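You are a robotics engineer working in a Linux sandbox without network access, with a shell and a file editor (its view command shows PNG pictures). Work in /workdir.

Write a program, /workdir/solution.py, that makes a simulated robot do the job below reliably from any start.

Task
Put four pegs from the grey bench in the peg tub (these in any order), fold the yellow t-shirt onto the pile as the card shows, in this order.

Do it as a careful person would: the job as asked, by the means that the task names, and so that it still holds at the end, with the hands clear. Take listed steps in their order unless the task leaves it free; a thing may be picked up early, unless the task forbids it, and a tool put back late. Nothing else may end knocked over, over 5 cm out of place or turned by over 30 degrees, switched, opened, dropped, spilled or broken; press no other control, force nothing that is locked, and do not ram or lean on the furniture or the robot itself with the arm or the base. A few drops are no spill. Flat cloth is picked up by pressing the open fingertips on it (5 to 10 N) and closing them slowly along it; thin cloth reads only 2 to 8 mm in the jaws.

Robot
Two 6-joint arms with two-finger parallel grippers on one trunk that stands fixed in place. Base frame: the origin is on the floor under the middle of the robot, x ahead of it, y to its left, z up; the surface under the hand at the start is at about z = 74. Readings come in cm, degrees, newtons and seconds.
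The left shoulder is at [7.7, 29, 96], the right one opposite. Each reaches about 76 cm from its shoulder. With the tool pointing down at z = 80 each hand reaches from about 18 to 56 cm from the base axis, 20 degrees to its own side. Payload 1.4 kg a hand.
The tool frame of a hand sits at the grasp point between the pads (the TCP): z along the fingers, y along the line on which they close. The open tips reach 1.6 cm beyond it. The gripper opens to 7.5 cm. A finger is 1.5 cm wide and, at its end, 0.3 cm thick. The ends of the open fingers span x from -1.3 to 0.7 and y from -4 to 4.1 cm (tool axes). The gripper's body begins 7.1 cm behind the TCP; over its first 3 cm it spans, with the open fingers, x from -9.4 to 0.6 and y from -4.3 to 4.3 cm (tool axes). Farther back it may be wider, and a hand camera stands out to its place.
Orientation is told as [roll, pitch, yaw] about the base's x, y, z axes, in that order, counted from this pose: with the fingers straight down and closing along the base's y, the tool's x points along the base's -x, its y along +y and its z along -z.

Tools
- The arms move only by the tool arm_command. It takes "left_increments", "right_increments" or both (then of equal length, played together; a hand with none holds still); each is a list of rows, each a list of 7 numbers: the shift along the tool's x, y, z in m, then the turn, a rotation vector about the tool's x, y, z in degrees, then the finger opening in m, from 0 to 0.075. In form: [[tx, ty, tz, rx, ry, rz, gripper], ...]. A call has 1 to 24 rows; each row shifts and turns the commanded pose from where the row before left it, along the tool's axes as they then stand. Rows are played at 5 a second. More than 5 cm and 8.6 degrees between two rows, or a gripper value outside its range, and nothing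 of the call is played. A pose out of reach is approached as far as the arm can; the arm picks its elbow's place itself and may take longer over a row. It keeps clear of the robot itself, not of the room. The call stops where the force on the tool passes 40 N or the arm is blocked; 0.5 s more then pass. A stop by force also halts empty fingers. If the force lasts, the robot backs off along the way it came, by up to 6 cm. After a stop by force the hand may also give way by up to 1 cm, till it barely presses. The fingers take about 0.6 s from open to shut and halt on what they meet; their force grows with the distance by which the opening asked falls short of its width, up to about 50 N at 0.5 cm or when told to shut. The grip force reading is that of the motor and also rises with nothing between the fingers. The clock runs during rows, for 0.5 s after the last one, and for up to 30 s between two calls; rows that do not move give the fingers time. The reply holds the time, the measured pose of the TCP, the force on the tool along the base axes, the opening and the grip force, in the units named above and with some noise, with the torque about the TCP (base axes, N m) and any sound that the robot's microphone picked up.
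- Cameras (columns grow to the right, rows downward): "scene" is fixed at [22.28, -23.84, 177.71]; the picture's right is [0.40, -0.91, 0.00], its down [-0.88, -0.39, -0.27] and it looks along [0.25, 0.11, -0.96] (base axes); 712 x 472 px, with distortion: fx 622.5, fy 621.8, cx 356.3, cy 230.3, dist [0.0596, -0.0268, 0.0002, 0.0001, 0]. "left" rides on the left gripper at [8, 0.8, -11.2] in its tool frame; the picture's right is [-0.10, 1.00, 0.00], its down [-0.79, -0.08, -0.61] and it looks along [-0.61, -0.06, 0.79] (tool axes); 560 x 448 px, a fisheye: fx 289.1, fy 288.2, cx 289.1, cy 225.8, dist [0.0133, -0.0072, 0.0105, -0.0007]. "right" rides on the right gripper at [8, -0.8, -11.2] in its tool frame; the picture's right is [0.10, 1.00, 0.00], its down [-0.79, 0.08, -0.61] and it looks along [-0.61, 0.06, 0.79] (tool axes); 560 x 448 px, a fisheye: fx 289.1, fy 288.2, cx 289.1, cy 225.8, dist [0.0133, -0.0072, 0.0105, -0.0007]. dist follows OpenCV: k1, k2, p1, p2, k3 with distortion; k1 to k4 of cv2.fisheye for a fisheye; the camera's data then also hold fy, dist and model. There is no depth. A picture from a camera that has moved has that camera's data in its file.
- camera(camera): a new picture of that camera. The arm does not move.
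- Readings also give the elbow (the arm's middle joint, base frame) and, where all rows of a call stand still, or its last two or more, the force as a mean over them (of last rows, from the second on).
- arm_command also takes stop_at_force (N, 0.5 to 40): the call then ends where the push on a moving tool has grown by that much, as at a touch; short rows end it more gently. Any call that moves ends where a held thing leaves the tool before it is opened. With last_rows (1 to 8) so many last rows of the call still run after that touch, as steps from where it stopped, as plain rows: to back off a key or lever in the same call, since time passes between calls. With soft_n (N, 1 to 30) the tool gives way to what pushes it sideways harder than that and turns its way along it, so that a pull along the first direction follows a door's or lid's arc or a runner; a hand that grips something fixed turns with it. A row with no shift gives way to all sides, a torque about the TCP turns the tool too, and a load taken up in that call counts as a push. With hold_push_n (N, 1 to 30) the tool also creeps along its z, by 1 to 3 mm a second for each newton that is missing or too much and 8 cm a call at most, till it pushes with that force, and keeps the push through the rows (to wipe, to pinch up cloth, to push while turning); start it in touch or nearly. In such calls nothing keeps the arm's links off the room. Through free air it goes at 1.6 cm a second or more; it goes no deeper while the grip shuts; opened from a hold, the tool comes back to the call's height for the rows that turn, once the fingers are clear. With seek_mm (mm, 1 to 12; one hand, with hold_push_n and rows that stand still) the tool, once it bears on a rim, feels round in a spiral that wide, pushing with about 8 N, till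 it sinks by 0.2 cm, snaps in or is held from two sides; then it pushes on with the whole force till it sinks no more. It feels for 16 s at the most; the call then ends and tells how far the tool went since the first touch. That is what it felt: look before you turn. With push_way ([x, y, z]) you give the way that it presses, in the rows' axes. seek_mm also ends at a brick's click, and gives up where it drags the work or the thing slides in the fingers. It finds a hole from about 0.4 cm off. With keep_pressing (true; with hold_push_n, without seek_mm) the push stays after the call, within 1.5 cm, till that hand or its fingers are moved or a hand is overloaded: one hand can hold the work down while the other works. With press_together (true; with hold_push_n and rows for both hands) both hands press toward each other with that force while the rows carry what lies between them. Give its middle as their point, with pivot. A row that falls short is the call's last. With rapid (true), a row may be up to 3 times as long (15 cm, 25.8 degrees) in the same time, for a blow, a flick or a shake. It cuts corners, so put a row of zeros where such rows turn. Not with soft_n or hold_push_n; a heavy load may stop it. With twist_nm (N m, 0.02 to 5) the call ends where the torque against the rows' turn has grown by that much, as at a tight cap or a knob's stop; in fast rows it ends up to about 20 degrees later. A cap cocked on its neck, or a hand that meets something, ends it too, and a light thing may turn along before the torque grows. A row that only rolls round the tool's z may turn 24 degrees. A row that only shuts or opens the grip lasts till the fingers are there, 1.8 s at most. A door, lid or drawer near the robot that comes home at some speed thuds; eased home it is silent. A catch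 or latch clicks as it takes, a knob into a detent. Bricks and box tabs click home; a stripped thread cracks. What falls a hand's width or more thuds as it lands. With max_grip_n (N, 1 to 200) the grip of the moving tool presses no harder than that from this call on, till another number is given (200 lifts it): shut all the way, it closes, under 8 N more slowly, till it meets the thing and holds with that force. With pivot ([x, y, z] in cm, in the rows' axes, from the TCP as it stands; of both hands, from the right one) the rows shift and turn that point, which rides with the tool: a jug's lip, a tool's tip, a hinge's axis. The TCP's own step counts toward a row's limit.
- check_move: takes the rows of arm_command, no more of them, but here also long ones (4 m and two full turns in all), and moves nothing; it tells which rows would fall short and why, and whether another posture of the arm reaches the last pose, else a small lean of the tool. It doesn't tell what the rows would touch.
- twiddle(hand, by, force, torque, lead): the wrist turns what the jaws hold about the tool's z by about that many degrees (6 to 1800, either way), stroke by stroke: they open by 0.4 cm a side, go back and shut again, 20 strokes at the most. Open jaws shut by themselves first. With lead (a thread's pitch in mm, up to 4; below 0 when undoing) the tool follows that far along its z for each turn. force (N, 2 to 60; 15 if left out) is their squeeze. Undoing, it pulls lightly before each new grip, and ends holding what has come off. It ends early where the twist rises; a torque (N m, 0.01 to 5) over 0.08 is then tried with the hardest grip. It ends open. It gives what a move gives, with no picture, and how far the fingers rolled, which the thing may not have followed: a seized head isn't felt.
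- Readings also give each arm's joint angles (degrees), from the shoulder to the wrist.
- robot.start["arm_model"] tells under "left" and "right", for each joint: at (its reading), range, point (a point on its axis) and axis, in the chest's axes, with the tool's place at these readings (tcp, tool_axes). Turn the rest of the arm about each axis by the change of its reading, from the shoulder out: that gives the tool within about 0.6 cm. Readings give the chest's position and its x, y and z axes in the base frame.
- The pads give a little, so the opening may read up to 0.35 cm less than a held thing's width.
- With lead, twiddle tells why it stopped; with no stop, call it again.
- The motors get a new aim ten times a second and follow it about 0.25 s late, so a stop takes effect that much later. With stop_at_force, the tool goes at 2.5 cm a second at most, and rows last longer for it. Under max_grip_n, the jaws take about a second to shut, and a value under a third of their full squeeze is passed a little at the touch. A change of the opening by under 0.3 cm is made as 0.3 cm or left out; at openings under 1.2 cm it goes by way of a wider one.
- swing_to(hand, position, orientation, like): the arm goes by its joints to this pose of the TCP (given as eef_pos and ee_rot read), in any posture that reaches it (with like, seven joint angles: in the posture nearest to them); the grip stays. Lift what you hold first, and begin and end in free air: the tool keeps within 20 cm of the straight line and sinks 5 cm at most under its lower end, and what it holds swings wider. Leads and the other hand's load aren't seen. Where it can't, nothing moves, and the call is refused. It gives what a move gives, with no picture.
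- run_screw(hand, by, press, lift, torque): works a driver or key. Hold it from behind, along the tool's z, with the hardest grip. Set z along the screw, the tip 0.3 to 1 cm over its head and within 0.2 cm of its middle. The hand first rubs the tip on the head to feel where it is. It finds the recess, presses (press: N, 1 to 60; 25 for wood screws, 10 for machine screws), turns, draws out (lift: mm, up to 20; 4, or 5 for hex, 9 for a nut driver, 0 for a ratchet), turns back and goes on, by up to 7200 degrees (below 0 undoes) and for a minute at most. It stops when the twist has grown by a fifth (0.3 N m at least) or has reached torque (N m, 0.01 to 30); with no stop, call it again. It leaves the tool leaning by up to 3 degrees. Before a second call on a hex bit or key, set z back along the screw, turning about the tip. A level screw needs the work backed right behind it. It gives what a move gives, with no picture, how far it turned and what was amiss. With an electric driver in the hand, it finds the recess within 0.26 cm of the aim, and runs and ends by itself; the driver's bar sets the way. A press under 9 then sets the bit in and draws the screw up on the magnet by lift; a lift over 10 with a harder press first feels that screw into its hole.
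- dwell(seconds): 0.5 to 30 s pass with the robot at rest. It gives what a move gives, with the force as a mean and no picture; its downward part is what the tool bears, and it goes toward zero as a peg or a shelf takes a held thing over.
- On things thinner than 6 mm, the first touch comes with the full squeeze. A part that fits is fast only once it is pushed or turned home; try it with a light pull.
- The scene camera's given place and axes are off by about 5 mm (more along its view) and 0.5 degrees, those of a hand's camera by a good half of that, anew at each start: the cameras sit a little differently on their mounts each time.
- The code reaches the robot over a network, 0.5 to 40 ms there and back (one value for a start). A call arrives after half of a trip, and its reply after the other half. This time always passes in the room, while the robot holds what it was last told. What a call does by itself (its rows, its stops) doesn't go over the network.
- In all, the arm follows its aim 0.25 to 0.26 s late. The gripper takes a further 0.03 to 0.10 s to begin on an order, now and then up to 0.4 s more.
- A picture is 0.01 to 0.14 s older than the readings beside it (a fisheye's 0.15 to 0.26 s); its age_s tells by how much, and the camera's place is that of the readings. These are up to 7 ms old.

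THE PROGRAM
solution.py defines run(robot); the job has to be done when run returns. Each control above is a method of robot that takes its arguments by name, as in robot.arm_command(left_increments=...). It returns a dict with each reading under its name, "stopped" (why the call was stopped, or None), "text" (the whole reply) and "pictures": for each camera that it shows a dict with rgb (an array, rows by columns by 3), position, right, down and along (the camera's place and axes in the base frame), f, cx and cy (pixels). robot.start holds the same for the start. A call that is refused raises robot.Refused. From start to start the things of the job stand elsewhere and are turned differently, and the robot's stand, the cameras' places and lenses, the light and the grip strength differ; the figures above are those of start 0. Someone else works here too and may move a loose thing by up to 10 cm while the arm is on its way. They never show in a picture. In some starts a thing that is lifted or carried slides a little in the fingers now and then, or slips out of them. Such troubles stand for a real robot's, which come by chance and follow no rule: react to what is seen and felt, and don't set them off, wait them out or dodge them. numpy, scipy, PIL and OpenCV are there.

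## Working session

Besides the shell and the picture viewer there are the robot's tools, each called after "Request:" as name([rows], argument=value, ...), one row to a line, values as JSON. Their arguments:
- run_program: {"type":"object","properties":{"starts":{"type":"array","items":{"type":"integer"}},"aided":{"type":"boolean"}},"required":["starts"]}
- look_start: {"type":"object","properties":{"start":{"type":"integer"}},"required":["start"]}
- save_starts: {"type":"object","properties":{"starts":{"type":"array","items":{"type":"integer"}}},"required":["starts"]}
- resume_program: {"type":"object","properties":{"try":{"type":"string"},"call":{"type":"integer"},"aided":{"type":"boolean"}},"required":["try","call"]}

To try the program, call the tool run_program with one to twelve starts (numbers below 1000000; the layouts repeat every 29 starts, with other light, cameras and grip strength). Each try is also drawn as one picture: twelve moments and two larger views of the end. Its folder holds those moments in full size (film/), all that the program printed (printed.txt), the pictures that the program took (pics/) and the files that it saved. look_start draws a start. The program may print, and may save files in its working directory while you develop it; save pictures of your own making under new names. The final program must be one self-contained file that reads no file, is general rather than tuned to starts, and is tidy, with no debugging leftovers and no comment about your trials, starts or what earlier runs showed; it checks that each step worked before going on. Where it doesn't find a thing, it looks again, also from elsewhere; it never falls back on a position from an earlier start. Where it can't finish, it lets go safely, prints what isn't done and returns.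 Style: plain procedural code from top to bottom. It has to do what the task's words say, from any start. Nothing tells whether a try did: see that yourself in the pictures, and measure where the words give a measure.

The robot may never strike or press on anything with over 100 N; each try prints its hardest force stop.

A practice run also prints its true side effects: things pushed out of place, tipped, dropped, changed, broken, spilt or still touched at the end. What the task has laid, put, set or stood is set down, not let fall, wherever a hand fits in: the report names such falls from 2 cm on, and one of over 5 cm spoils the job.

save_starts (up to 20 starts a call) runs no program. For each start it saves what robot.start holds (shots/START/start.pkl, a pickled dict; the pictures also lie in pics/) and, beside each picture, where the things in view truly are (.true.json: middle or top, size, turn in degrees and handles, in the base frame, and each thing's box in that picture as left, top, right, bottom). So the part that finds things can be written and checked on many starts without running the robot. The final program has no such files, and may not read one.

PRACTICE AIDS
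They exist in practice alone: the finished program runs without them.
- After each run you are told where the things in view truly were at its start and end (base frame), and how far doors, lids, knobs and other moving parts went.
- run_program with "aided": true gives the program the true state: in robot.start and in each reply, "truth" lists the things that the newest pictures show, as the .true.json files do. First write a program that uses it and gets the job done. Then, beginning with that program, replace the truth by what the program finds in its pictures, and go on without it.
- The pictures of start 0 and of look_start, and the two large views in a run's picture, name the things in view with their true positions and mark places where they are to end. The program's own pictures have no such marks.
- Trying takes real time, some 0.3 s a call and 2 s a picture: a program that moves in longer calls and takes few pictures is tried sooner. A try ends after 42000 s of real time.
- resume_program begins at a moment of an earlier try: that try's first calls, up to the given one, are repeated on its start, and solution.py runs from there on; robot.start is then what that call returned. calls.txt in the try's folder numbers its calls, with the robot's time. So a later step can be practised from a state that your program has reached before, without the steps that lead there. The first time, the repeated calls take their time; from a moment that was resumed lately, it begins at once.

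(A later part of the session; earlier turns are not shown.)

Request:
run_program(starts=[14,12,13,15,18,24,25,26,6,0,2,8], aided=true)

```text
start 14: the program ran to its end; ended at 189 s after 152 calls; force stops 0; side effects: none; picture: runs/007_start14/film.png
truly, at the start (base frame, cm): peg middle [31.4, 6.5, 74.8], turned 8.0 degrees; peg tub middle [63.2, 17.6, 76.3], turned 102.0 degrees; peg middle [28.4, 24.5, 74.8], turned -6.0 degrees; peg middle [39.8, 14.8, 74.8], turned 27.0 degrees; peg middle [51.0, 5.5, 74.8], turned 142.0 degrees; yellow t-shirt middle [44.6, -19.5, 76.2], its own corners (two of the hem, then the upper outer ends) [[39.7, -22.2, 74.3], [44.9, -18.9, 74.2], [48.3, -25.4, 74.1], [39.3, -8.4, 74.2]], the middle of its top edge [48.9, -15.7, 74.2], 22% lying open
truly, at the end (base frame, cm): peg middle [63.4, 16.2, 75.2], turned -19.0 degrees; peg tub middle [64.2, 18.2, 76.3], turned 97.0 degrees; peg middle [64.8, 18.9, 75.2], turned -12.0 degrees; peg middle [63.3, 16.8, 76.8], turned -10.0 degrees; peg middle [64.8, 19.1, 76.8], turned 166.0 degrees; yellow t-shirt middle [43.2, -24.3, 76.1], its own corners (two of the hem, then the upper outer ends) [[41.6, -33.1, 74.1], [49.7, -11.9, 74.2], [36.5, -8.3, 74.1], [38.2, -36.6, 74.1]], the middle of its top edge [43.4, -22.6, 74.2], 28% lying open; folded green t-shirt middle [44.1, -49.1, 77.1], turned -85.0 degrees; folded blue t-shirt middle [44.3, -49.7, 75.0], turned -88.0 degrees; folding card middle [78.6, -31.8, 87.3], turned -88.0 degrees
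 [-0.1 -0.3  0.1] F [9.1, -2.1, 8.8] w 1.5 57.8 | [[[39.7,-22.2,74.3],[44.9,-18.9,74.2],[48.3,-25.4,74.1],[39.3,-8.4,74.2]],[48.9,-15.7,74.2]] 80.5 0.22
[([63.4, 16.2, 75.2], -19.0, 0), ([64.8, 18.9, 75.2], -12.0, 0), ([63.3, 16.8, 76.8], -10.0, 0), ([64.8, 19.1, 76.8], 166.0, 0)]
touch left [38.06  9.97 75.51] tilt 0 F [2.2, -1.9, 5.3] err [ 0.4 -0.4 -0. ]
touch left [37.99  9.91 75.64] tilt 0 F [-3.9, 2.6, 9.6] err [0.1 0.4 0.1]
touch left [ 4.497e+01 -6.000e-02  7.567e+01] tilt 4 F [8.4, -6.3, 4.9] err [ 0.4 -0.1 -0.1]
touch left [ 4.494e+01 -7.000e-02  7.574e+01] tilt 0 F [1.1, -0.7, 6.2] err [0.4 0.4 0. ]
touch right [37.93  5.09 75.8 ] tilt 0 F [-2.1, -2.7, 8.3] err [-0.4  0.  -0. ]
touch right [37.97  4.97 75.59] tilt 0 F [-4.4, -4.8, 7.2] err [0.  0.  0.2]
touch right [45.86  3.1  75.86] tilt 10 F [6.6, 4.6, 10.3] err [-0.3 -0.1 -0.2]
touch right [45.92  2.96 75.62] tilt 2 F [-6.9, -6.2, 6.9] err [-0.2 -0.1  0.2]
down     t=168.7 real=153 r [37.15, -12.21, 76.0] err [-0.1  0.1  0.4] [-0.2  0.3 -0.2] F [-1.3, -0.6, 9.8] w 4.99 0.1 | [[[39.7,-22.2,74.3],[44.9,-18.9,74.2],[48.3,-25.4,74.1],[39.4,-8.4,74.1]],[48.9,-15.7,74.2]] 80.5 0.22
shut     t=174.2 real=297 r [37.19, -11.93, 75.91] err [-0.   0.4  0.3] [-1.   0.3 -0.3] F [3.8, 2.4, 6.0] w 0.68 9.8 | [[[39.3,-22.0,74.1],[44.9,-18.7,74.2],[48.2,-25.4,74.1],[37.8,-9.8,74.5]],[48.9,-15.6,74.2]] 80.4 0.21
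high     t=179.5 real=403 r [41.84, -0.11, 130.42] err [-0.2 -0.1 -0.6] [-0.1  1.   0.8] F [1.0, -0.4, -2.4] w 0.42 57.7 | [[[45.9,-4.9,118.3],[52.5,3.4,100.7],[39.4,3.1,93.2],[41.9,1.2,127.5]],[48.7,-2.5,109.4]] 132.5 0.12
laid     t=183.4 real=448 r [40.31, -37.77, 78.98] err [ 0.1  0.2 -0. ] [-0.4  0.1 -1. ] F [-5.0, 0.9, 0.9] w 0.4 58.1 | [[[41.6,-33.1,74.2],[49.6,-11.9,74.2],[36.5,-8.3,74.1],[38.5,-36.5,76.0]],[43.4,-22.7,74.2]] 80.5 0.27
free     t=186.3 real=467 r [36.1, -29.92, 97.76] err [ 0.1  0.1 -0.2] [-0.2 -0.2 -0.2] F [-0.2, 0.3, -2.9] w 4.97 0.1 | [[[41.6,-33.1,74.1],[49.7,-11.9,74.2],[36.5,-8.3,74.1],[38.2,-36.6,74.1]],[43.4,-22.6,74.2]] 80.4 0.28
wait     t=187.9 real=469 r [36.1, -29.89, 97.79] err [ 0.1  0.1 -0.2] [-0.3 -0.2 -0.2] F [1.1, 0.6, -1.0] w 4.97 0.1 | [[[41.6,-33.1,74.1],[49.7,-11.9,74.2],[36.5,-8.3,74.1],[38.2,-36.6,74.1]],[43.4,-22.6,74.2]] 80.4 0.28
wait     t=189.4 real=470 r [36.1, -29.89, 97.8] err [ 0.1  0.1 -0.2] [-0.3 -0.3 -0.2] F [1.9, -0.2, -0.7] w 4.97 0.0 | [[[41.6,-33.1,74.1],[49.7,-11.9,74.2],[36.5,-8.3,74.1],[38.2,-36.6,74.1]],[43.4,-22.6,74.2]] 80.4 0.28

start 12: the program ran to its end; ended at 188 s after 152 calls; force stops 0; side effects: peg was let fall 2 cm into its place; picture: runs/007_start12/film.png
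truly, at the start (base frame, cm): peg middle [41.0, -2.9, 74.8], turned 29.0 degrees; peg tub middle [68.2, 3.5, 76.3], turned -162.0 degrees; peg middle [46.5, -10.3, 74.8], turned 172.0 degrees; peg middle [42.1, 7.0, 74.8], turned 8.0 degrees; peg middle [45.5, 14.6, 74.8], turned -25.0 degrees; yellow t-shirt middle [53.2, -33.0, 76.2], its own corners (two of the hem, then the upper outer ends) [[47.9, -34.6, 74.3], [53.7, -32.4, 74.2], [55.7, -39.5, 74.1], [50.3, -21.0, 74.2]], the middle of its top edge [58.2, -30.0, 74.2], 22% lying open
truly, at the end (base frame, cm): peg middle [71.0, 2.6, 75.2], turned -13.0 degrees; peg tub middle [70.7, 3.3, 76.3], turned -168.0 degrees; peg middle [71.5, 5.0, 75.2], turned 162.0 degrees; peg middle [71.2, 2.3, 76.8], turned -3.0 degrees; peg middle [47.4, 22.0, 74.8], turned -12.0 degrees; yellow t-shirt middle [47.5, -30.2, 76.3], its own corners (two of the hem, then the upper outer ends) [[45.9, -33.2, 74.7], [44.1, -30.9, 74.2], [50.3, -21.3, 74.1], [39.1, -36.4, 74.1]], the middle of its top edge [44.4, -23.1, 75.1], 23% lying open; folded green t-shirt middle [57.6, -58.0, 77.1], turned -95.0 degrees; folded blue t-shirt middle [57.4, -59.3, 75.0], turned -98.0 degrees
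.1 -0.   0.1] F [1.6, -0.2, 2.6] w 0.0 45.7 | [[[47.9,-34.6,74.3],[53.7,-32.4,74.2],[55.7,-39.5,74.1],[50.3,-21.0,74.2]],[58.2,-30.0,74.2]] 80.5 0.22
[([71.0, 2.6, 75.2], -13.0, 0), ([71.5, 5.0, 75.2], 162.0, 0), ([71.2, 2.3, 76.8], -3.0, 90), ([47.4, 22.0, 74.8], -12.0, 0)]
touch left [38.05  9.96 75.67] tilt 0 F [1.9, -1.7, 6.0] err [0.2 0.  0.1]
touch left [37.95 10.07 75.54] tilt 0 F [-0.7, 1.6, 6.9] err [-0.1  0.  -0.2]
touch left [4.503e+01 2.000e-02 7.583e+01] tilt 4 F [1.8, -2.4, 7.5] err [ 0.1 -0.2  0. ]
touch left [4.510e+01 2.000e-02 7.572e+01] tilt 0 F [-8.5, 4.5, 6.5] err [ 0.  -0.1  0.1]
touch right [37.95  5.04 75.76] tilt 0 F [-5.5, -5.1, 9.2] err [-0.1 -0.2 -0.3]
touch right [38.13  4.97 75.75] tilt 0 F [-2.6, -2.0, 7.9] err [0.3 0.  0.2]
touch right [46.02  2.96 75.69] tilt 10 F [2.6, 1.9, 5.4] err [-0.2 -0.2 -0.2]
touch right [46.    2.88 75.78] tilt 2 F [-8.9, -7.3, 7.8] err [-0.2  0.1  0. ]
down     t=171.0 real=149 r [47.47, -24.39, 75.78] err [0.  0.  0.2] [-0.3  0.3 -0.6] F [-1.7, -0.5, 6.3] w 5.0 0.1 | [[[47.9,-34.6,74.3],[53.7,-32.4,74.2],[55.7,-39.5,74.1],[50.4,-21.0,74.2]],[58.2,-30.0,74.2]] 80.5 0.22
shut     t=173.1 real=194 r [47.39, -24.48, 75.74] err [-0.1 -0.1  0.1] [ 0.   0.2 -0.4] F [-4.9, -0.3, 4.2] w 0.52 59.5 | [[[47.8,-34.6,74.2],[53.7,-32.4,74.2],[55.7,-39.5,74.1],[48.7,-21.8,74.4]],[58.2,-30.1,74.2]] 80.5 0.21
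high     t=178.3 real=347 r [41.68, -0.08, 130.68] err [-0.3 -0.1 -0.3] [-0.2  0.9  1. ] F [0.6, -0.2, -3.4] w 0.44 60.1 | [[[45.3,-0.6,123.9],[46.7,-2.6,117.1],[51.3,2.4,106.7],[41.9,2.1,128.7]],[43.5,-0.4,114.1]] 137.1 0.11
laid     t=182.3 real=427 r [40.11, -38.18, 78.53] err [-0.1 -0.2 -0.5] [-0.3  0.  -0.9] F [-4.9, 1.7, 0.7] w 0.41 59.8 | [[[45.8,-33.2,74.7],[44.1,-30.9,74.2],[50.4,-21.3,74.1],[39.2,-37.0,75.0]],[44.4,-23.3,74.9]] 81.6 0.22
free     t=185.0 real=453 r [35.93, -30.04, 97.65] err [-0.1 -0.  -0.3] [-0.5  0.2 -0.4] F [2.0, -0.7, -1.5] w 5.0 0.1 | [[[45.9,-33.2,74.7],[44.1,-30.9,74.2],[50.3,-21.3,74.1],[39.1,-36.4,74.1]],[44.4,-23.1,75.1]] 81.4 0.23
wait     t=186.6 real=456 r [35.94, -30.04, 97.67] err [-0.1 -0.  -0.3] [-0.5  0.1 -0.4] F [0.7, 0.6, -1.9] w 5.0 0.0 | [[[45.9,-33.2,74.7],[44.1,-30.9,74.2],[50.3,-21.3,74.1],[39.1,-36.4,74.1]],[44.4,-23.1,75.1]] 81.4 0.23
wait     t=188.1 real=456 r [35.94, -30.04, 97.68] err [-0.1 -0.  -0.3] [-0.5  0.1 -0.4] F [1.4, -0.2, -2.3] w 5.0 0.1 | [[[45.9,-33.2,74.7],[44.1,-30.9,74.2],[50.3,-21.3,74.1],[39.1,-36.4,74.1]],[44.4,-23.1,75.1]] 81.4 0.23

start 13: the program ran to its end; ended at 186 s after 152 calls; force stops 0; side effects: none; picture: runs/007_start13/film.png
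truly, at the start (base frame, cm): peg middle [46.2, 0.8, 74.8], turned -13.0 degrees; peg tub middle [53.1, 20.1, 76.3], turned 59.0 degrees; peg middle [40.1, 22.5, 74.8], turned -23.0 degrees; peg middle [30.3, 22.8, 74.8], turned 35.0 degrees; peg middle [27.4, 10.7, 74.8], turned 9.0 degrees; yellow t-shirt middle [52.1, -25.2, 76.2], its own corners (two of the hem, then the upper outer ends) [[47.5, -28.4, 74.3], [52.3, -24.5, 74.2], [56.4, -30.7, 74.1], [45.7, -14.7, 74.1]], the middle of its top edge [55.9, -20.9, 74.2], 22% lying open
truly, at the end (base frame, cm): peg middle [53.0, 19.0, 75.2], turned -10.0 degrees; peg tub middle [53.1, 20.1, 76.3], turned 59.0 degrees; peg middle [53.5, 21.1, 75.2], turned -15.0 degrees; peg middle [52.9, 19.3, 76.8], turned -12.0 degrees; peg middle [53.5, 21.7, 76.8], turned -12.0 degrees; yellow t-shirt middle [46.4, -27.3, 76.3], its own corners (two of the hem, then the upper outer ends) [[44.6, -29.8, 75.1], [44.2, -24.2, 75.0], [50.9, -20.5, 74.1], [40.3, -29.1, 74.1]], the middle of its top edge [43.0, -18.4, 74.5], 25% lying open; folded green t-shirt middle [51.7, -48.7, 77.1], turned -65.0 degrees; folded blue t-shirt middle [51.9, -49.7, 75.0], turned -67.0 degrees
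  0.2] [-0.1  0.  -0.6] F [-8.4, 1.8, 1.6] w 1.5 56.7 | [[[47.5,-28.4,74.3],[52.3,-24.5,74.2],[56.4,-30.7,74.1],[45.7,-14.7,74.1]],[55.9,-20.9,74.2]] 80.5 0.22
[([53.0, 19.0, 75.2], -10.0, 0), ([53.5, 21.1, 75.2], -15.0, 0), ([52.9, 19.3, 76.8], -12.0, 0), ([53.5, 21.7, 76.8], -12.0, 0)]
touch left [37.99  9.87 75.64] tilt 0 F [-4.5, 3.0, 9.7] err [ 0.2 -0.1 -0.1]
touch left [37.98  9.95 75.55] tilt 0 F [-2.8, 1.1, 7.7] err [-0.1  0.2  0.2]
touch left [ 4.493e+01 -6.000e-02  7.579e+01] tilt 4 F [-2.1, 2.3, 7.7] err [ 0.2 -0.1 -0.3]
touch left [44.99 -0.13 75.64] tilt 0 F [-8.0, 5.0, 6.4] err [0.3 0.3 0.1]
touch right [37.83  5.08 75.86] tilt 0 F [5.2, 6.8, 9.2] err [-0.4 -0.3 -0.1]
touch right [37.97  4.92 75.84] tilt 0 F [-5.8, -7.5, 9.9] err [-0.1  0.3  0.2]
touch right [45.81  3.03 75.83] tilt 10 F [-6.6, -6.0, 9.2] err [-0.3 -0.2 -0.4]
touch right [45.98  2.86 75.88] tilt 2 F [5.5, 5.6, 9.4] err [0.2 0.3 0.2]
down     t=169.1 real=149 r [45.05, -16.07, 76.03] err [-0.1  0.1  0.4] [-0.4  0.1 -0.3] F [-1.9, -0.8, 8.6] w 3.5 0.0 | [[[47.5,-28.4,74.3],[52.3,-24.5,74.2],[56.4,-30.7,74.1],[45.7,-14.6,74.2]],[55.9,-20.9,74.2]] 80.5 0.22
shut     t=170.9 real=173 r [44.8, -16.27, 76.02] err [-0.3 -0.1  0.4] [ 0.4  0.2 -0.1] F [4.3, -0.2, 7.3] w 0.14 57.1 | [[[47.4,-28.4,74.2],[52.3,-24.5,74.2],[56.4,-30.7,74.1],[45.1,-16.2,74.4]],[55.9,-20.9,74.2]] 80.5 0.21
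high     t=176.1 real=276 r [41.87, -0.19, 130.61] err [-0.1 -0.2 -0.4] [0.  0.9 0.5] F [-0.2, -0.5, -2.2] w 0.13 56.8 | [[[43.4,-2.4,119.3],[45.4,-0.2,112.3],[51.9,1.1,105.7],[40.6,-3.6,113.0]],[43.6,4.0,110.3]] 135.3 0.12
laid     t=180.2 real=354 r [40.18, -38.08, 79.03] err [-0.  -0.1  0. ] [-0.1 -0.1 -0.6] F [-5.9, 1.7, 1.3] w 0.11 56.7 | [[[44.6,-29.8,75.2],[44.2,-24.2,74.9],[50.9,-20.5,74.1],[40.3,-29.1,74.1]],[43.0,-18.4,74.5]] 81.7 0.23
free     t=183.3 real=401 r [35.97, -30.0, 97.77] err [-0.   0.  -0.2] [-0.1 -0.3 -0.2] F [0.7, -0.1, -3.2] w 5.03 0.1 | [[[44.6,-29.8,75.1],[44.2,-24.2,75.0],[50.9,-20.5,74.1],[40.3,-29.1,74.1]],[43.0,-18.4,74.5]] 81.7 0.25
wait     t=184.9 real=406 r [35.98, -30.0, 97.78] err [-0.   0.  -0.2] [-0.1 -0.3 -0.2] F [0.3, 0.4, -2.1] w 5.03 0.0 | [[[44.6,-29.8,75.1],[44.2,-24.2,75.0],[50.9,-20.5,74.1],[40.3,-29.1,74.1]],[43.0,-18.4,74.5]] 81.7 0.25
wait     t=186.4 real=407 r [35.98, -30.0, 97.79] err [-0.   0.  -0.2] [-0.1 -0.3 -0.2] F [0.5, 0.6, -2.1] w 5.03 0.0 | [[[44.6,-29.8,75.1],[44.2,-24.2,75.0],[50.9,-20.5,74.1],[40.3,-29.1,74.1]],[43.0,-18.4,74.5]] 81.7 0.25

start 15: the program ran to its end; ended at 184 s after 152 calls; force stops 0; side effects: none; picture: runs/007_start15/film.png
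truly, at the start (base frame, cm): peg middle [41.6, 3.1, 74.8], turned 22.0 degrees; peg tub middle [60.8, 19.2, 76.3], turned 124.0 degrees; peg middle [43.6, 22.1, 74.8], turned -4.0 degrees; peg middle [51.1, -5.3, 74.8], turned -164.0 degrees; peg middle [44.8, 17.5, 74.8], turned 16.0 degrees; yellow t-shirt middle [53.5, -18.7, 76.2], its own corners (two of the hem, then the upper outer ends) [[49.2, -22.1, 74.3], [53.8, -18.0, 74.2], [58.2, -23.9, 74.1], [46.5, -8.6, 74.2]], the middle of its top edge [57.1, -14.1, 74.2], 22% lying open
truly, at the end (base frame, cm): peg middle [61.1, 18.2, 75.2], turned -7.0 degrees; peg tub middle [60.8, 19.2, 76.3], turned 124.0 degrees; peg middle [60.8, 20.1, 75.2], turned -11.0 degrees; peg middle [61.0, 17.8, 76.8], turned 169.0 degrees; peg middle [61.3, 21.4, 76.5], turned -16.0 degrees; yellow t-shirt middle [43.9, -14.5, 75.7], its own corners (two of the hem, then the upper outer ends) [[36.6, -14.3, 74.2], [42.9, -1.6, 74.2], [39.5, 2.3, 74.4], [41.2, -38.4, 75.1]], the middle of its top edge [34.5, -15.5, 76.3], 38% lying open; folded green t-shirt middle [63.0, -58.1, 77.1], turned -77.0 degrees
 err [-0.1  0.1  0.5] [-0.1 -0.2 -0.1] F [-3.0, 0.4, 6.5] w 1.48 57.6 | [[[49.2,-22.1,74.3],[53.8,-18.0,74.2],[58.2,-23.9,74.1],[46.5,-8.6,74.2]],[57.1,-14.1,74.2]] 80.5 0.22
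[([61.1, 18.2, 75.2], -7.0, 0), ([60.8, 20.1, 75.2], -11.0, 0), ([61.0, 17.8, 76.8], 169.0, 0), ([61.3, 21.4, 76.5], -16.0, 41)]
touch left [38.06  9.96 75.65] tilt 0 F [-4.3, 2.0, 8.8] err [0.2 0.3 0.2]
touch left [37.87  9.96 75.5 ] tilt 0 F [-1.8, 2.0, 3.8] err [ 0.1 -0.1  0.2]
touch left [44.81 -0.11 75.75] tilt 4 F [1.9, -2.3, 5.1] err [0.2 0.3 0. ]
touch left [4.499e+01 5.000e-02 7.557e+01] tilt 0 F [-5.5, 3.1, 3.2] err [ 0.  -0.2  0.2]
touch right [38.01  4.96 75.71] tilt 0 F [-6.3, -6.2, 9.0] err [-0.2  0.  -0. ]
touch right [37.91  4.89 75.56] tilt 0 F [-4.5, -5.3, 5.6] err [-0.1  0.1  0.1]
touch right [45.93  2.94 75.53] tilt 10 F [-9.0, -6.3, 4.4] err [-0.1 -0.   0. ]
touch right [45.89  2.86 75.57] tilt 2 F [-7.3, -7.2, 4.9] err [-0.2 -0.1  0.1]
down     t=168.2 real=170 r [45.78, -9.98, 75.96] err [-0.2  0.1  0.4] [-0.2  0.2 -0.3] F [-7.6, -3.1, 8.5] w 3.5 0.3 | [[[49.2,-22.1,74.3],[53.8,-18.0,74.2],[58.2,-23.9,74.1],[46.5,-8.6,74.1]],[57.1,-14.1,74.2]] 80.5 0.22
shut     t=169.3 real=196 r [45.67, -9.99, 75.86] err [-0.4  0.1  0.3] [ 0.2 -0.  -0.5] F [-1.9, -1.4, 5.3] w 0.21 58.0 | [[[49.2,-22.1,74.2],[53.8,-18.0,74.2],[58.2,-23.9,74.1],[46.1,-9.7,74.0]],[57.1,-14.1,74.2]] 80.5 0.22
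high     t=174.5 real=282 r [41.85, 0.06, 130.87] err [-0.1  0.1 -0.1] [-0.2  1.   0.6] F [3.5, 2.9, 3.9] w 0.19 57.7 | [[[34.0,-5.6,99.3],[42.7,-1.4,82.5],[38.8,4.9,86.3],[42.1,1.7,132.3]],[36.5,-3.6,109.9]] 133.8 0.15
laid     t=178.6 real=353 r [40.4, -37.92, 79.07] err [0.2 0.1 0.1] [-0.3  0.1 -0.4] F [-5.7, 1.9, 1.0] w 0.19 57.7 | [[[36.6,-14.4,74.2],[42.9,-1.6,74.2],[39.5,2.3,74.4],[41.1,-38.4,77.6]],[34.6,-15.6,76.2]] 81.3 0.37
free     t=181.4 real=374 r [35.95, -29.75, 98.08] err [-0.   0.2  0.1] [-0.3 -0.1 -0.3] F [-4.9, -0.6, -4.1] w 5.04 0.0 | [[[36.6,-14.3,74.2],[42.9,-1.6,74.2],[39.5,2.3,74.4],[41.2,-38.4,75.1]],[34.5,-15.5,76.3]] 81.1 0.38
wait     t=182.9 real=377 r [35.94, -29.74, 98.1] err [-0.1  0.3  0.1] [-0.3 -0.1 -0.3] F [-1.3, -0.4, -3.3] w 5.04 0.3 | [[[36.6,-14.3,74.2],[42.9,-1.6,74.2],[39.5,2.3,74.4],[41.2,-38.4,75.1]],[34.5,-15.5,76.3]] 81.1 0.38
wait     t=184.4 real=378 r [35.94, -29.74, 98.11] err [-0.1  0.3  0.1] [-0.3 -0.1 -0.3] F [-1.6, 0.5, -1.8] w 5.04 0.1 | [[[36.6,-14.3,74.2],[42.9,-1.6,74.2],[39.5,2.3,74.4],[41.2,-38.4,75.1]],[34.5,-15.5,76.3]] 81.1 0.38

start 18: the program ran to its end; ended at 182 s after 152 calls; force stops 0; side effects: none; picture: runs/007_start18/film.png
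truly, at the start (base frame, cm): peg middle [42.9, 23.1, 74.8], turned 4.0 degrees; peg tub middle [58.9, 18.7, 76.3], turned 109.0 degrees; peg middle [38.2, 18.9, 74.8], turned -6.0 degrees; peg middle [37.5, 1.0, 74.8], turned 8.0 degrees; peg middle [47.2, 31.4, 74.8], turned 4.0 degrees; yellow t-shirt middle [56.8, -9.5, 76.2], its own corners (two of the hem, then the upper outer ends) [[52.8, -13.4, 74.3], [57.0, -8.8, 74.2], [62.0, -14.3, 74.1], [48.8, -0.1, 74.2]], the middle of its top edge [60.0, -4.7, 74.2], 22% lying open
truly, at the end (base frame, cm): peg middle [58.7, 16.6, 75.2], turned -3.0 degrees; peg tub middle [58.9, 18.7, 76.3], turned 109.0 degrees; peg middle [59.2, 19.9, 75.2], turned -8.0 degrees; peg middle [59.1, 18.1, 76.4], turned -3.0 degrees; peg middle [59.6, 20.0, 76.8], turned -3.0 degrees; yellow t-shirt middle [44.0, -23.2, 75.7], its own corners (two of the hem, then the upper outer ends) [[39.3, -24.0, 75.4], [40.5, -11.9, 74.2], [49.4, -13.5, 74.1], [39.4, -27.6, 74.1]], the middle of its top edge [45.4, -14.1, 77.5], 29% lying open; folded green t-shirt middle [52.7, -54.6, 77.1], turned -94.0 degrees; folded blue t-shirt middle [52.5, -55.9, 75.0], turned -97.0 degrees
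2, 19.67, 79.19] err [ 0.1 -0.1  0.2] [ 0.1 -0.3 -0.3] F [6.3, -1.5, 3.3] w 1.5 53.5 | [[[52.8,-13.4,74.3],[57.0,-8.8,74.2],[62.0,-14.3,74.1],[48.8,-0.1,74.2]],[60.0,-4.7,74.2]] 80.5 0.22
[([58.7, 16.6, 75.2], -3.0, 0), ([59.2, 19.9, 75.2], -8.0, 0), ([59.1, 18.1, 76.4], -3.0, 64), ([59.6, 20.0, 76.8], -3.0, 0)]
touch left [38.    9.9  75.77] tilt 0 F [4.0, -1.9, 10.0] err [ 0.2 -0.2  0.1]
touch left [37.97 10.   75.55] tilt 0 F [-0.1, -0.6, 7.2] err [-0.   0.1  0.4]
touch left [44.93 -0.12 75.93] tilt 4 F [3.1, -2.4, 9.4] err [0.1 0.2 0.1]
touch left [ 4.500e+01 -2.000e-02  7.573e+01] tilt 0 F [-7.0, 4.4, 6.3] err [0.1 0.  0.1]
touch right [37.93  5.   75.72] tilt 0 F [6.6, 7.7, 7.0] err [-0.2 -0.3 -0. ]
touch right [37.98  4.94 75.74] tilt 0 F [0.9, 1.6, 5.7] err [0.2 0.  0.2]
touch right [45.98  2.88 75.79] tilt 10 F [6.2, 6.4, 8.1] err [-0.3 -0.2 -0.2]
touch right [45.93  2.92 75.77] tilt 2 F [3.2, 3.9, 7.5] err [0.2 0.1 0.1]
down     t=166.3 real=158 r [46.82, -4.21, 76.12] err [ 0.  -0.   0.5] [ 0.3 -0.2  0.1] F [6.3, 5.7, 6.9] w 5.0 0.1 | [[[52.8,-13.4,74.3],[57.0,-8.8,74.2],[62.0,-14.3,74.1],[48.9,-0.1,74.1]],[59.9,-4.7,74.2]] 80.5 0.22
shut     t=167.4 real=171 r [47.36, -4.28, 76.14] err [ 0.6 -0.1  0.5] [ 1.7  0.2 -0.2] F [6.7, 4.9, 6.6] w 0.23 53.6 | [[[52.5,-13.5,74.2],[56.9,-8.8,74.2],[62.0,-14.3,74.1],[47.7,0.2,74.1]],[59.7,-4.6,74.2]] 80.3 0.23
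high     t=172.6 real=261 r [41.87, 0.08, 130.45] err [-0.1  0.1 -0.6] [-0.4  1.2 -0.5] F [4.4, 1.4, 3.8] w 0.23 53.8 | [[[41.8,4.2,113.0],[43.0,1.4,96.8],[51.6,-2.1,91.2],[39.1,2.8,114.6]],[49.1,3.6,104.5]] 131.5 0.13
laid     t=176.6 real=340 r [40.2, -38.02, 79.0] err [ 0. -0.  0.] [-0.5 -0.1 -0.4] F [-5.7, 2.3, 2.3] w 0.23 54.0 | [[[39.4,-24.0,75.4],[40.5,-11.9,74.2],[49.4,-13.5,74.1],[39.5,-27.6,74.1]],[45.5,-14.2,77.5]] 79.2 0.3
free     t=179.3 real=363 r [36.21, -29.97, 97.9] err [ 0.2  0.  -0.1] [-0.1  0.2 -0.2] F [-0.9, -0.4, -3.2] w 5.02 0.0 | [[[39.3,-24.0,75.4],[40.5,-11.9,74.2],[49.4,-13.5,74.1],[39.4,-27.6,74.1]],[45.4,-14.1,77.5]] 79.2 0.29
wait     t=180.9 real=366 r [36.22, -29.96, 97.92] err [ 0.2  0.  -0.1] [-0.1  0.2 -0.2] F [1.6, -0.7, -2.8] w 5.02 0.0 | [[[39.3,-24.0,75.4],[40.5,-11.9,74.2],[49.4,-13.5,74.1],[39.4,-27.6,74.1]],[45.4,-14.1,77.5]] 79.2 0.29
wait     t=182.4 real=367 r [36.23, -29.96, 97.93] err [ 0.2  0.  -0.1] [-0.1  0.2 -0.2] F [0.3, -0.8, -1.7] w 5.02 0.1 | [[[39.3,-24.0,75.4],[40.5,-11.9,74.2],[49.4,-13.5,74.1],[39.4,-27.6,74.1]],[45.4,-14.1,77.5]] 79.2 0.29

start 24: the program ran to its end; ended at 184 s after 152 calls; force stops 0; side effects: none; picture: runs/007_start24/film.png
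truly, at the start (base frame, cm): peg middle [44.4, 16.3, 74.8], turned -101.0 degrees; peg tub middle [56.3, 18.5, 76.3], turned -30.0 degrees; peg middle [40.5, 26.1, 74.8], turned -2.0 degrees; peg middle [42.6, 7.0, 74.8], turned -13.0 degrees; peg middle [37.3, 13.4, 74.8], turned -8.0 degrees; yellow t-shirt middle [56.8, -26.3, 76.2], its own corners (two of the hem, then the upper outer ends) [[52.1, -29.3, 74.3], [57.1, -25.7, 74.2], [60.9, -32.0, 74.1], [50.9, -15.5, 74.2]], the middle of its top edge [60.9, -22.2, 74.2], 22% lying open
truly, at the end (base frame, cm): peg middle [56.7, 17.2, 75.2], turned -5.0 degrees; peg tub middle [56.3, 18.5, 76.3], turned -30.0 degrees; peg middle [56.4, 20.0, 75.2], turned -10.0 degrees; peg middle [56.4, 17.6, 76.8], turned -11.0 degrees; peg middle [56.5, 20.2, 76.8], turned -10.0 degrees; yellow t-shirt middle [43.4, -23.8, 76.1], its own corners (two of the hem, then the upper outer ends) [[39.3, -22.8, 76.9], [42.4, -10.6, 74.2], [47.4, -18.3, 74.1], [35.6, -37.2, 74.2]], the middle of its top edge [41.5, -12.7, 76.5], 26% lying open; folded green t-shirt middle [55.6, -52.4, 77.1], turned -117.0 degrees; folded blue t-shirt middle [55.0, -52.6, 75.0], turned -120.0 degrees
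 -0.2] F [8.6, -0.8, 4.2] w 1.5 50.2 | [[[52.1,-29.3,74.3],[57.1,-25.7,74.2],[60.9,-32.0,74.1],[50.9,-15.5,74.2]],[60.9,-22.2,74.2]] 80.5 0.22
[([56.7, 17.2, 75.2], -5.0, 0), ([56.4, 20.0, 75.2], -10.0, 0), ([56.4, 17.6, 76.8], -11.0, 0), ([56.5, 20.2, 76.8], -10.0, 0)]
touch left [37.89  9.94 75.65] tilt 0 F [0.0, 0.2, 7.6] err [ 0.1 -0.1 -0.2]
touch left [37.82  9.88 75.84] tilt 0 F [-2.9, 0.9, 12.2] err [0.2 0.7 0.1]
touch left [4.474e+01 7.000e-02 7.577e+01] tilt 4 F [-7.2, 6.8, 6.7] err [ 0.3  0.1 -0.2]
touch left [ 4.488e+01 -6.000e-02  7.594e+01] tilt 0 F [1.2, -0.1, 9.8] err [-0.   0.7  0. ]
touch right [37.74  5.05 75.88] tilt 0 F [5.4, 6.8, 11.1] err [-0.2  0.  -0. ]
touch right [37.97  4.82 75.84] tilt 0 F [1.8, 4.9, 12.2] err [-0.3  0.2  0.3]
touch right [45.84  2.89 75.86] tilt 10 F [7.4, 5.7, 8.0] err [-0.3 -0.3 -0.2]
touch right [45.76  2.9  75.86] tilt 2 F [-1.1, -1.1, 9.6] err [-0.1  0.2  0. ]
down     t=167.5 real=150 r [48.04, -19.22, 75.9] err [-0.1 -0.2  0.3] [0.2 0.2 0.2] F [-2.1, 0.8, 9.6] w 4.98 0.1 | [[[52.1,-29.3,74.3],[57.1,-25.7,74.2],[60.9,-32.0,74.1],[50.9,-15.5,74.1]],[60.9,-22.2,74.2]] 80.5 0.22
shut     t=168.8 real=168 r [48.67, -19.45, 75.92] err [ 0.6 -0.4  0.3] [ 2.3  0.4 -0.1] F [1.3, 0.5, 9.1] w 0.22 50.2 | [[[51.9,-29.3,74.3],[57.1,-25.6,74.2],[60.9,-32.0,74.1],[50.0,-15.2,74.1]],[60.8,-22.2,74.2]] 80.4 0.22
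high     t=174.1 real=260 r [42.08, 0.05, 130.61] err [ 0.1  0.  -0.4] [-0.4  0.7 -0.6] F [-0.8, -1.2, -3.4] w 0.22 50.6 | [[[41.5,4.4,113.2],[44.1,4.8,97.7],[50.6,-5.0,92.1],[41.1,-1.6,126.1]],[44.4,10.8,106.1]] 132.0 0.13
laid     t=178.3 real=344 r [40.16, -37.93, 79.14] err [-0.   0.1  0.1] [ 0.  -0.  -0.5] F [-4.0, -0.1, 0.7] w 0.22 50.1 | [[[39.3,-22.9,76.9],[42.4,-10.6,74.2],[47.4,-18.3,74.1],[36.1,-37.2,75.0]],[41.6,-12.9,76.7]] 81.3 0.25
free     t=181.2 real=378 r [36.32, -30.13, 98.02] err [ 0.3 -0.1  0. ] [-0.2 -0.2  0.1] F [-2.6, 0.5, -2.9] w 5.02 0.0 | [[[39.3,-22.8,76.9],[42.4,-10.6,74.2],[47.4,-18.3,74.1],[35.6,-37.2,74.2]],[41.5,-12.7,76.5]] 81.0 0.26
wait     t=182.8 real=380 r [36.32, -30.11, 98.06] err [ 0.3 -0.1  0.1] [-0.3 -0.2  0.2] F [-0.3, 0.3, -1.9] w 5.02 0.1 | [[[39.3,-22.8,76.9],[42.4,-10.6,74.2],[47.4,-18.3,74.1],[35.6,-37.2,74.2]],[41.5,-12.7,76.5]] 81.0 0.26
wait     t=184.3 real=382 r [36.33, -30.11, 98.07] err [ 0.3 -0.1  0.1] [-0.3 -0.3  0.2] F [-0.5, -0.3, -2.1] w 5.02 0.0 | [[[39.3,-22.8,76.9],[42.4,-10.6,74.2],[47.4,-18.3,74.1],[35.6,-37.2,74.2]],[41.5,-12.7,76.5]] 81.0 0.26

start 25: the program ran to its end; ended at 185 s after 152 calls; force stops 0; side effects: none; picture: runs/007_start25/film.png
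truly, at the start (base frame, cm): peg middle [39.3, 17.2, 74.8], turned -3.0 degrees; peg tub middle [64.1, 15.0, 76.3], turned -42.0 degrees; peg middle [44.5, 1.8, 74.8], turned 16.0 degrees; peg middle [34.0, 27.6, 74.8], turned -4.0 degrees; peg middle [45.6, 11.1, 74.8], turned 21.0 degrees; yellow t-shirt middle [51.1, -14.3, 76.2], its own corners (two of the hem, then the upper outer ends) [[47.1, -18.2, 74.3], [51.3, -13.6, 74.2], [56.2, -19.1, 74.1], [43.1, -4.9, 74.2]], the middle of its top edge [54.3, -9.5, 74.2], 22% lying open
truly, at the end (base frame, cm): peg middle [64.6, 14.2, 75.2], turned -8.0 degrees; peg tub middle [64.3, 15.0, 76.3], turned -39.0 degrees; peg middle [64.6, 16.3, 75.2], turned -15.0 degrees; peg middle [64.9, 16.9, 76.8], turned -15.0 degrees; peg middle [35.6, 22.4, 74.8], turned -8.0 degrees; yellow t-shirt middle [41.6, -18.0, 75.9], its own corners (two of the hem, then the upper outer ends) [[38.5, -10.4, 74.2], [41.8, -3.4, 74.5], [50.1, -12.2, 74.8], [36.5, -27.8, 74.1]], the middle of its top edge [42.3, -31.0, 77.7], 33% lying open; folded green t-shirt middle [48.6, -50.0, 77.1], turned -70.0 degrees; folded blue t-shirt middle [48.8, -50.7, 75.0], turned -72.0 degrees
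 l [65.01, 16.09, 79.53] err [0.6 0.  0.6] [-0.2 -1.7 -0.3] F [5.1, -1.2, 5.5] w 1.49 52.3 | [[[47.1,-18.2,74.3],[51.3,-13.6,74.2],[56.2,-19.1,74.1],[43.1,-4.9,74.2]],[54.3,-9.5,74.2]] 80.5 0.22
[([64.6, 14.2, 75.2], -8.0, 0), ([64.6, 16.3, 75.2], -15.0, 0), ([64.9, 16.9, 76.8], -15.0, 0), ([35.6, 22.4, 74.8], -8.0, 0)]
touch left [38.13 10.02 75.61] tilt 0 F [-1.6, 0.4, 7.7] err [ 0.3 -0.2 -0.1]
touch left [37.95 10.07 75.46] tilt 0 F [-3.4, 2.2, 9.1] err [0.2 0.3 0.1]
touch left [44.98 -0.17 75.77] tilt 4 F [-6.2, 5.0, 6.3] err [ 0.2 -0.1  0. ]
touch left [44.89 -0.12 75.59] tilt 0 F [2.3, -0.5, 7.2] err [0.3 0.1 0.2]
touch right [37.76  5.1  75.88] tilt 0 F [-2.2, -2.7, 10.7] err [-0.1 -0.2 -0.2]
touch right [38.    4.87 75.93] tilt 0 F [-2.3, -3.1, 11.5] err [0.2 0.4 0.3]
touch right [46.06  2.88 75.87] tilt 10 F [4.0, 4.2, 10.9] err [-0.2 -0.2 -0.5]
touch right [46.04  3.06 75.94] tilt 2 F [-5.7, -4.9, 10.2] err [0.2 0.3 0.2]
down     t=168.5 real=168 r [58.63, -8.81, 76.39] err [-0.1  0.2  0.9] [-0.4 -0.1 -0.5] F [5.3, 0.9, 13.4] w 3.98 0.1 | [[[47.1,-18.2,74.3],[51.3,-13.6,74.2],[56.2,-19.1,74.1],[43.1,-4.9,74.1]],[54.3,-9.3,74.2]] 80.3 0.22
shut     t=169.6 real=196 r [58.76, -8.85, 76.05] err [0.1 0.1 0.5] [-0.4 -0.5 -0.3] F [-7.3, -3.9, 9.5] w 0.17 52.2 | [[[47.6,-18.0,74.2],[51.6,-13.2,74.2],[56.9,-18.5,74.1],[43.0,-4.9,74.1]],[54.7,-8.4,74.2]] 80.2 0.22
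high     t=175.0 real=277 r [41.99, 0.08, 130.93] err [-0.   0.1 -0.1] [-0.2  0.6  0.5] F [-2.5, -2.3, -4.9] w 0.17 52.3 | [[[39.1,-2.2,89.0],[42.8,-0.5,83.8],[48.8,7.3,99.5],[41.3,-4.4,112.6]],[43.5,5.4,123.4]] 130.3 0.11
laid     t=179.0 real=343 r [40.17, -38.07, 79.08] err [-0.  -0.1  0.1] [-0.1 -0.3 -0.3] F [-2.3, 1.5, 1.7] w 0.17 52.3 | [[[38.5,-10.4,74.2],[41.8,-3.4,74.5],[50.0,-12.2,74.8],[36.5,-27.8,74.1]],[42.3,-31.3,78.4]] 80.8 0.33
free     t=181.7 real=366 r [36.35, -29.9, 98.19] err [0.4 0.1 0.2] [-0.2 -0.1 -0.3] F [-4.0, -1.3, -3.6] w 5.04 0.1 | [[[38.5,-10.4,74.2],[41.8,-3.4,74.5],[50.1,-12.2,74.8],[36.5,-27.8,74.1]],[42.3,-31.0,77.7]] 80.8 0.33
wait     t=183.3 real=369 r [36.4, -29.86, 98.28] err [0.4 0.1 0.3] [-0.2 -0.2 -0.3] F [-3.0, 0.0, -1.6] w 5.04 0.1 | [[[38.5,-10.4,74.2],[41.8,-3.4,74.5],[50.1,-12.2,74.8],[36.5,-27.8,74.1]],[42.3,-31.0,77.7]] 80.8 0.33
wait     t=184.8 real=370 r [36.4, -29.88, 98.28] err [0.4 0.1 0.3] [-0.2 -0.2 -0.3] F [-0.2, 0.1, -0.5] w 5.04 0.0 | [[[38.5,-10.4,74.2],[41.8,-3.4,74.5],[50.1,-12.2,74.8],[36.5,-27.8,74.1]],[42.3,-31.0,77.7]] 80.8 0.33

start 26: the program ran to its end; ended at 185 s after 152 calls; force stops 0; side effects: none; picture: runs/007_start26/film.png
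truly, at the start (base frame, cm): peg middle [38.5, 22.7, 74.8], turned -11.0 degrees; peg tub middle [60.9, 6.8, 76.3], turned 119.0 degrees; peg middle [38.0, 17.4, 74.8], turned 2.0 degrees; peg middle [50.1, 25.7, 74.8], turned 71.0 degrees; peg middle [47.3, 14.7, 74.8], turned -35.0 degrees; yellow t-shirt middle [58.2, -25.7, 76.2], its own corners (two of the hem, then the upper outer ends) [[52.7, -26.5, 74.3], [58.7, -25.3, 74.2], [59.6, -32.6, 74.1], [57.2, -13.5, 74.2]], the middle of its top edge [63.6, -23.7, 74.2], 22% lying open
truly, at the end (base frame, cm): peg middle [61.5, 6.2, 75.2], turned -20.0 degrees; peg tub middle [61.3, 6.7, 76.3], turned 120.0 degrees; peg middle [61.9, 8.6, 75.2], turned -18.0 degrees; peg middle [60.8, 5.8, 76.8], turned -30.0 degrees; peg middle [62.2, 7.9, 76.8], turned -31.0 degrees; yellow t-shirt middle [44.4, -19.6, 75.8], its own corners (two of the hem, then the upper outer ends) [[40.8, -35.7, 74.2], [40.6, -32.4, 74.2], [52.8, -10.4, 74.1], [33.5, -9.9, 74.4]], the middle of its top edge [43.7, -7.9, 74.2], 33% lying open; folded green t-shirt middle [52.7, -58.9, 77.1], turned -100.0 degrees; folded blue t-shirt middle [52.3, -60.2, 75.0], turned -103.0 degrees
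61.79, 7.63, 79.74] err [ 0.5 -0.2  0.9] [-0.1 -1.4  0.1] F [2.4, -0.8, 8.9] w 1.48 57.0 | [[[52.7,-26.5,74.3],[58.7,-25.3,74.2],[59.6,-32.6,74.1],[57.2,-13.5,74.2]],[63.6,-23.7,74.2]] 80.5 0.22
[([61.5, 6.2, 75.2], -20.0, 0), ([61.9, 8.6, 75.2], -18.0, 0), ([60.8, 5.8, 76.8], -30.0, 0), ([62.2, 7.9, 76.8], -31.0, 0)]
touch left [37.93  9.87 75.6 ] tilt 0 F [-1.4, 1.2, 7.2] err [ 0.4 -0.2 -0. ]
touch left [37.92  9.8  75.83] tilt 0 F [-0.4, 2.3, 13.8] err [-0.   0.7  0.4]
touch left [44.92 -0.12 75.82] tilt 4 F [5.7, -4.0, 8.4] err [ 0.1 -0.1  0.2]
touch left [44.93 -0.12 75.95] tilt 0 F [0.1, 0.9, 9.6] err [-0.   0.5  0.1]
touch right [38.02  5.   75.87] tilt 0 F [-1.1, -0.5, 9.8] err [-0.3  0.  -0. ]
touch right [38.17  4.86 75.97] tilt 0 F [-0.2, 0.3, 9.9] err [-0.   0.5  0.3]
touch right [46.05  3.03 75.86] tilt 10 F [0.6, 3.5, 9.5] err [-0.4 -0.2 -0.1]
touch right [45.99  2.92 75.92] tilt 2 F [-5.1, -4.2, 7.8] err [0. 0. 0.]
down     t=169.3 real=153 r [48.61, -24.09, 75.85] err [0.1 0.1 0.2] [-0.4 -0.1 -0.1] F [3.3, 0.2, 5.9] w 4.0 0.0 | [[[52.6,-26.6,74.2],[58.7,-25.3,74.2],[59.6,-32.6,74.1],[57.2,-13.5,74.2]],[63.6,-23.7,74.2]] 80.6 0.22
shut     t=170.2 real=179 r [48.47, -24.1, 75.86] err [-0.   0.1  0.3] [ 0.   0.1 -0.1] F [-6.1, 0.3, 3.6] w 0.33 56.8 | [[[52.6,-26.4,74.1],[58.7,-25.3,74.2],[59.6,-32.6,74.1],[57.2,-13.5,74.2]],[63.6,-23.7,74.2]] 80.5 0.21
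high     t=175.5 real=272 r [42.09, -0.15, 130.56] err [ 0.1 -0.2 -0.4] [-0.1  1.2  0.6] F [1.7, 1.6, 1.6] w 0.3 57.1 | [[[41.0,-1.4,125.6],[44.3,-7.2,117.9],[53.4,3.7,93.5],[34.0,3.1,96.3]],[43.2,3.8,92.6]] 132.4 0.12
laid     t=179.5 real=353 r [40.2, -38.02, 78.91] err [ 0.  -0.  -0.1] [-0.2  0.1 -0.6] F [-1.9, 0.6, 2.1] w 0.3 57.0 | [[[40.8,-35.7,74.1],[40.6,-32.4,74.2],[52.8,-10.4,74.1],[33.5,-9.9,74.4]],[43.7,-7.9,74.2]] 79.8 0.32
free     t=181.9 real=382 r [36.01, -30.17, 97.77] err [ 0.  -0.2 -0.2] [-0.2  0.1  0.1] F [0.3, 0.2, -2.9] w 5.03 0.0 | [[[40.8,-35.7,74.2],[40.6,-32.4,74.2],[52.8,-10.4,74.1],[33.5,-9.9,74.4]],[43.7,-7.9,74.2]] 79.8 0.33
wait     t=183.5 real=384 r [36.02, -30.17, 97.79] err [ 0.  -0.2 -0.2] [-0.2 -0.   0.1] F [0.3, -0.6, -1.9] w 5.03 0.0 | [[[40.8,-35.7,74.2],[40.6,-32.4,74.2],[52.8,-10.4,74.1],[33.5,-9.9,74.4]],[43.7,-7.9,74.2]] 79.8 0.33
wait     t=185.0 real=385 r [36.02, -30.17, 97.8] err [ 0.  -0.2 -0.2] [-0.2 -0.   0.1] F [0.6, -1.0, -1.7] w 5.03 0.1 | [[[40.8,-35.7,74.2],[40.6,-32.4,74.2],[52.8,-10.4,74.1],[33.5,-9.9,74.4]],[43.7,-7.9,74.2]] 79.8 0.33

start 6: the program ran to its end; ended at 194 s after 153 calls; force stops 4, the hardest at 102 N; side effects: peg was let fall 2 cm into its place; picture: runs/007_start6/film.png
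truly, at the start (base frame, cm): peg middle [39.4, 22.2, 74.8], turned 3.0 degrees; peg tub middle [68.9, 15.8, 76.3], turned 2.0 degrees; peg middle [34.0, 31.6, 74.8], turned -5.0 degrees; peg middle [50.3, 36.9, 74.8], turned 57.0 degrees; peg middle [49.0, 8.5, 74.8], turned -23.0 degrees; yellow t-shirt middle [58.4, -14.6, 76.2], its own corners (two of the hem, then the upper outer ends) [[53.6, -17.5, 74.3], [58.7, -14.0, 74.2], [62.3, -20.4, 74.1], [52.8, -3.6, 74.2]], the middle of its top edge [62.6, -10.6, 74.2], 22% lying open
truly, at the end (base frame, cm): peg middle [73.7, 14.2, 75.2], turned -16.0 degrees; peg tub middle [73.1, 14.7, 76.3], turned -4.0 degrees; peg middle [73.7, 16.3, 75.2], turned -21.0 degrees; peg middle [73.7, 13.9, 76.8], turned -11.0 degrees; peg middle [72.3, 16.7, 78.0], turned -9.0 degrees; yellow t-shirt middle [44.0, -25.4, 76.3], its own corners (two of the hem, then the upper outer ends) [[38.0, -18.3, 74.2], [41.1, -29.5, 74.2], [37.7, -31.6, 74.1], [40.3, -8.0, 74.2]], the middle of its top edge [46.3, -21.2, 74.2], 26% lying open; folded green t-shirt middle [56.1, -42.7, 77.1], turned -107.0 degrees; folded blue t-shirt middle [55.6, -43.4, 75.0], turned -110.0 degrees
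]
touch right [45.76  3.23 75.93] tilt 10 F [3.1, 2.7, 15.3] err [-0.1  0.4 -0.5]
   STOP stopped in row 2 (right hand): the force on the tool passed its limit at 40 N (the readings are from after the stop); the commanded pose is now the measured one
   STOP stopped in row 3 (right hand): the force on the tool passed its limit at 40 N (the readings are from after the stop); the commanded pose is now the measured one
   STOP stopped in row 1 (right hand): the force on the tool passed its limit at 102 N (the readings are from after the stop); the commanded pose is now the measured one
   STOP stopped in row 2 (right hand): the arm was blocked; the commanded pose is now the measured one
touch right [39.38 -1.96 70.85] tilt 2 F [-2.5, -2.5, -3.5] err [-12.6  11.1  71.7]
   STOP stopped in row 2 (right hand): the arm was blocked; the commanded pose is now the measured one
   no ik right [38.87 -2.39 70.87] [ 25. -48. 100.] True False
down     t=176.8 real=167 r [55.59, -23.2, 76.2] err [0.1 0.5 0.6] [ 0.8 -1.5  0.4] F [3.3, 1.1, 1.7] w 4.0 0.1 | [[[53.5,-17.5,74.1],[58.7,-14.0,74.2],[62.3,-20.4,74.1],[52.8,-3.6,74.1]],[62.6,-10.7,74.2]] 80.1 0.22
shut     t=178.8 real=216 r [55.7, -23.34, 76.07] err [0.2 0.3 0.5] [ 1.  -1.3  0.1] F [2.4, 1.4, 1.2] w 0.44 50.0 | [[[53.4,-17.4,74.2],[58.7,-14.0,74.2],[62.2,-20.5,74.1],[52.8,-3.6,74.1]],[62.6,-10.7,74.2]] 80.2 0.22
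high     t=184.1 real=328 r [40.56, -0.57, 131.2] err [-1.4 -0.6  0.2] [-0.2 -0.9 -0.9] F [1.3, 1.5, 3.8] w 0.4 49.8 | [[[40.9,-2.6,101.2],[44.7,-1.7,118.8],[42.3,-3.7,116.3],[41.6,2.3,95.4]],[48.0,1.8,109.1]] 132.6 0.11
laid     t=188.1 real=409 r [40.79, -37.78, 78.69] err [ 0.6  0.2 -0.3] [-1.2 -1.6 -0.8] F [-5.5, 1.3, 1.0] w 0.39 49.2 | [[[38.0,-18.3,74.1],[41.1,-29.6,74.3],[37.7,-31.6,74.1],[40.3,-8.0,74.2]],[46.4,-21.3,74.3]] 81.5 0.25
free     t=190.5 real=434 r [35.93, -29.95, 97.64] err [-0.1  0.1 -0.4] [-1.1 -1.2  0.5] F [1.8, 0.0, -1.0] w 5.04 0.2 | [[[38.0,-18.3,74.2],[41.1,-29.5,74.2],[37.7,-31.6,74.1],[40.3,-8.0,74.2]],[46.3,-21.2,74.2]] 81.9 0.26
wait     t=192.1 real=436 r [35.94, -29.94, 97.65] err [-0.1  0.1 -0.3] [-1.1 -1.3  0.5] F [1.4, -0.9, -2.1] w 5.04 0.0 | [[[38.0,-18.3,74.2],[41.1,-29.5,74.2],[37.7,-31.6,74.1],[40.3,-8.0,74.2]],[46.3,-21.2,74.2]] 81.9 0.26
wait     t=193.6 real=437 r [35.94, -29.94, 97.66] err [-0.1  0.1 -0.3] [-1.1 -1.3  0.5] F [2.2, -0.1, -0.8] w 5.04 0.0 | [[[38.0,-18.3,74.2],[41.1,-29.5,74.2],[37.7,-31.6,74.1],[40.3,-8.0,74.2]],[46.3,-21.2,74.2]] 81.9 0.26

start 0: the program ran to its end; ended at 186 s after 152 calls; force stops 0; side effects: none; picture: runs/007_start0/film.png
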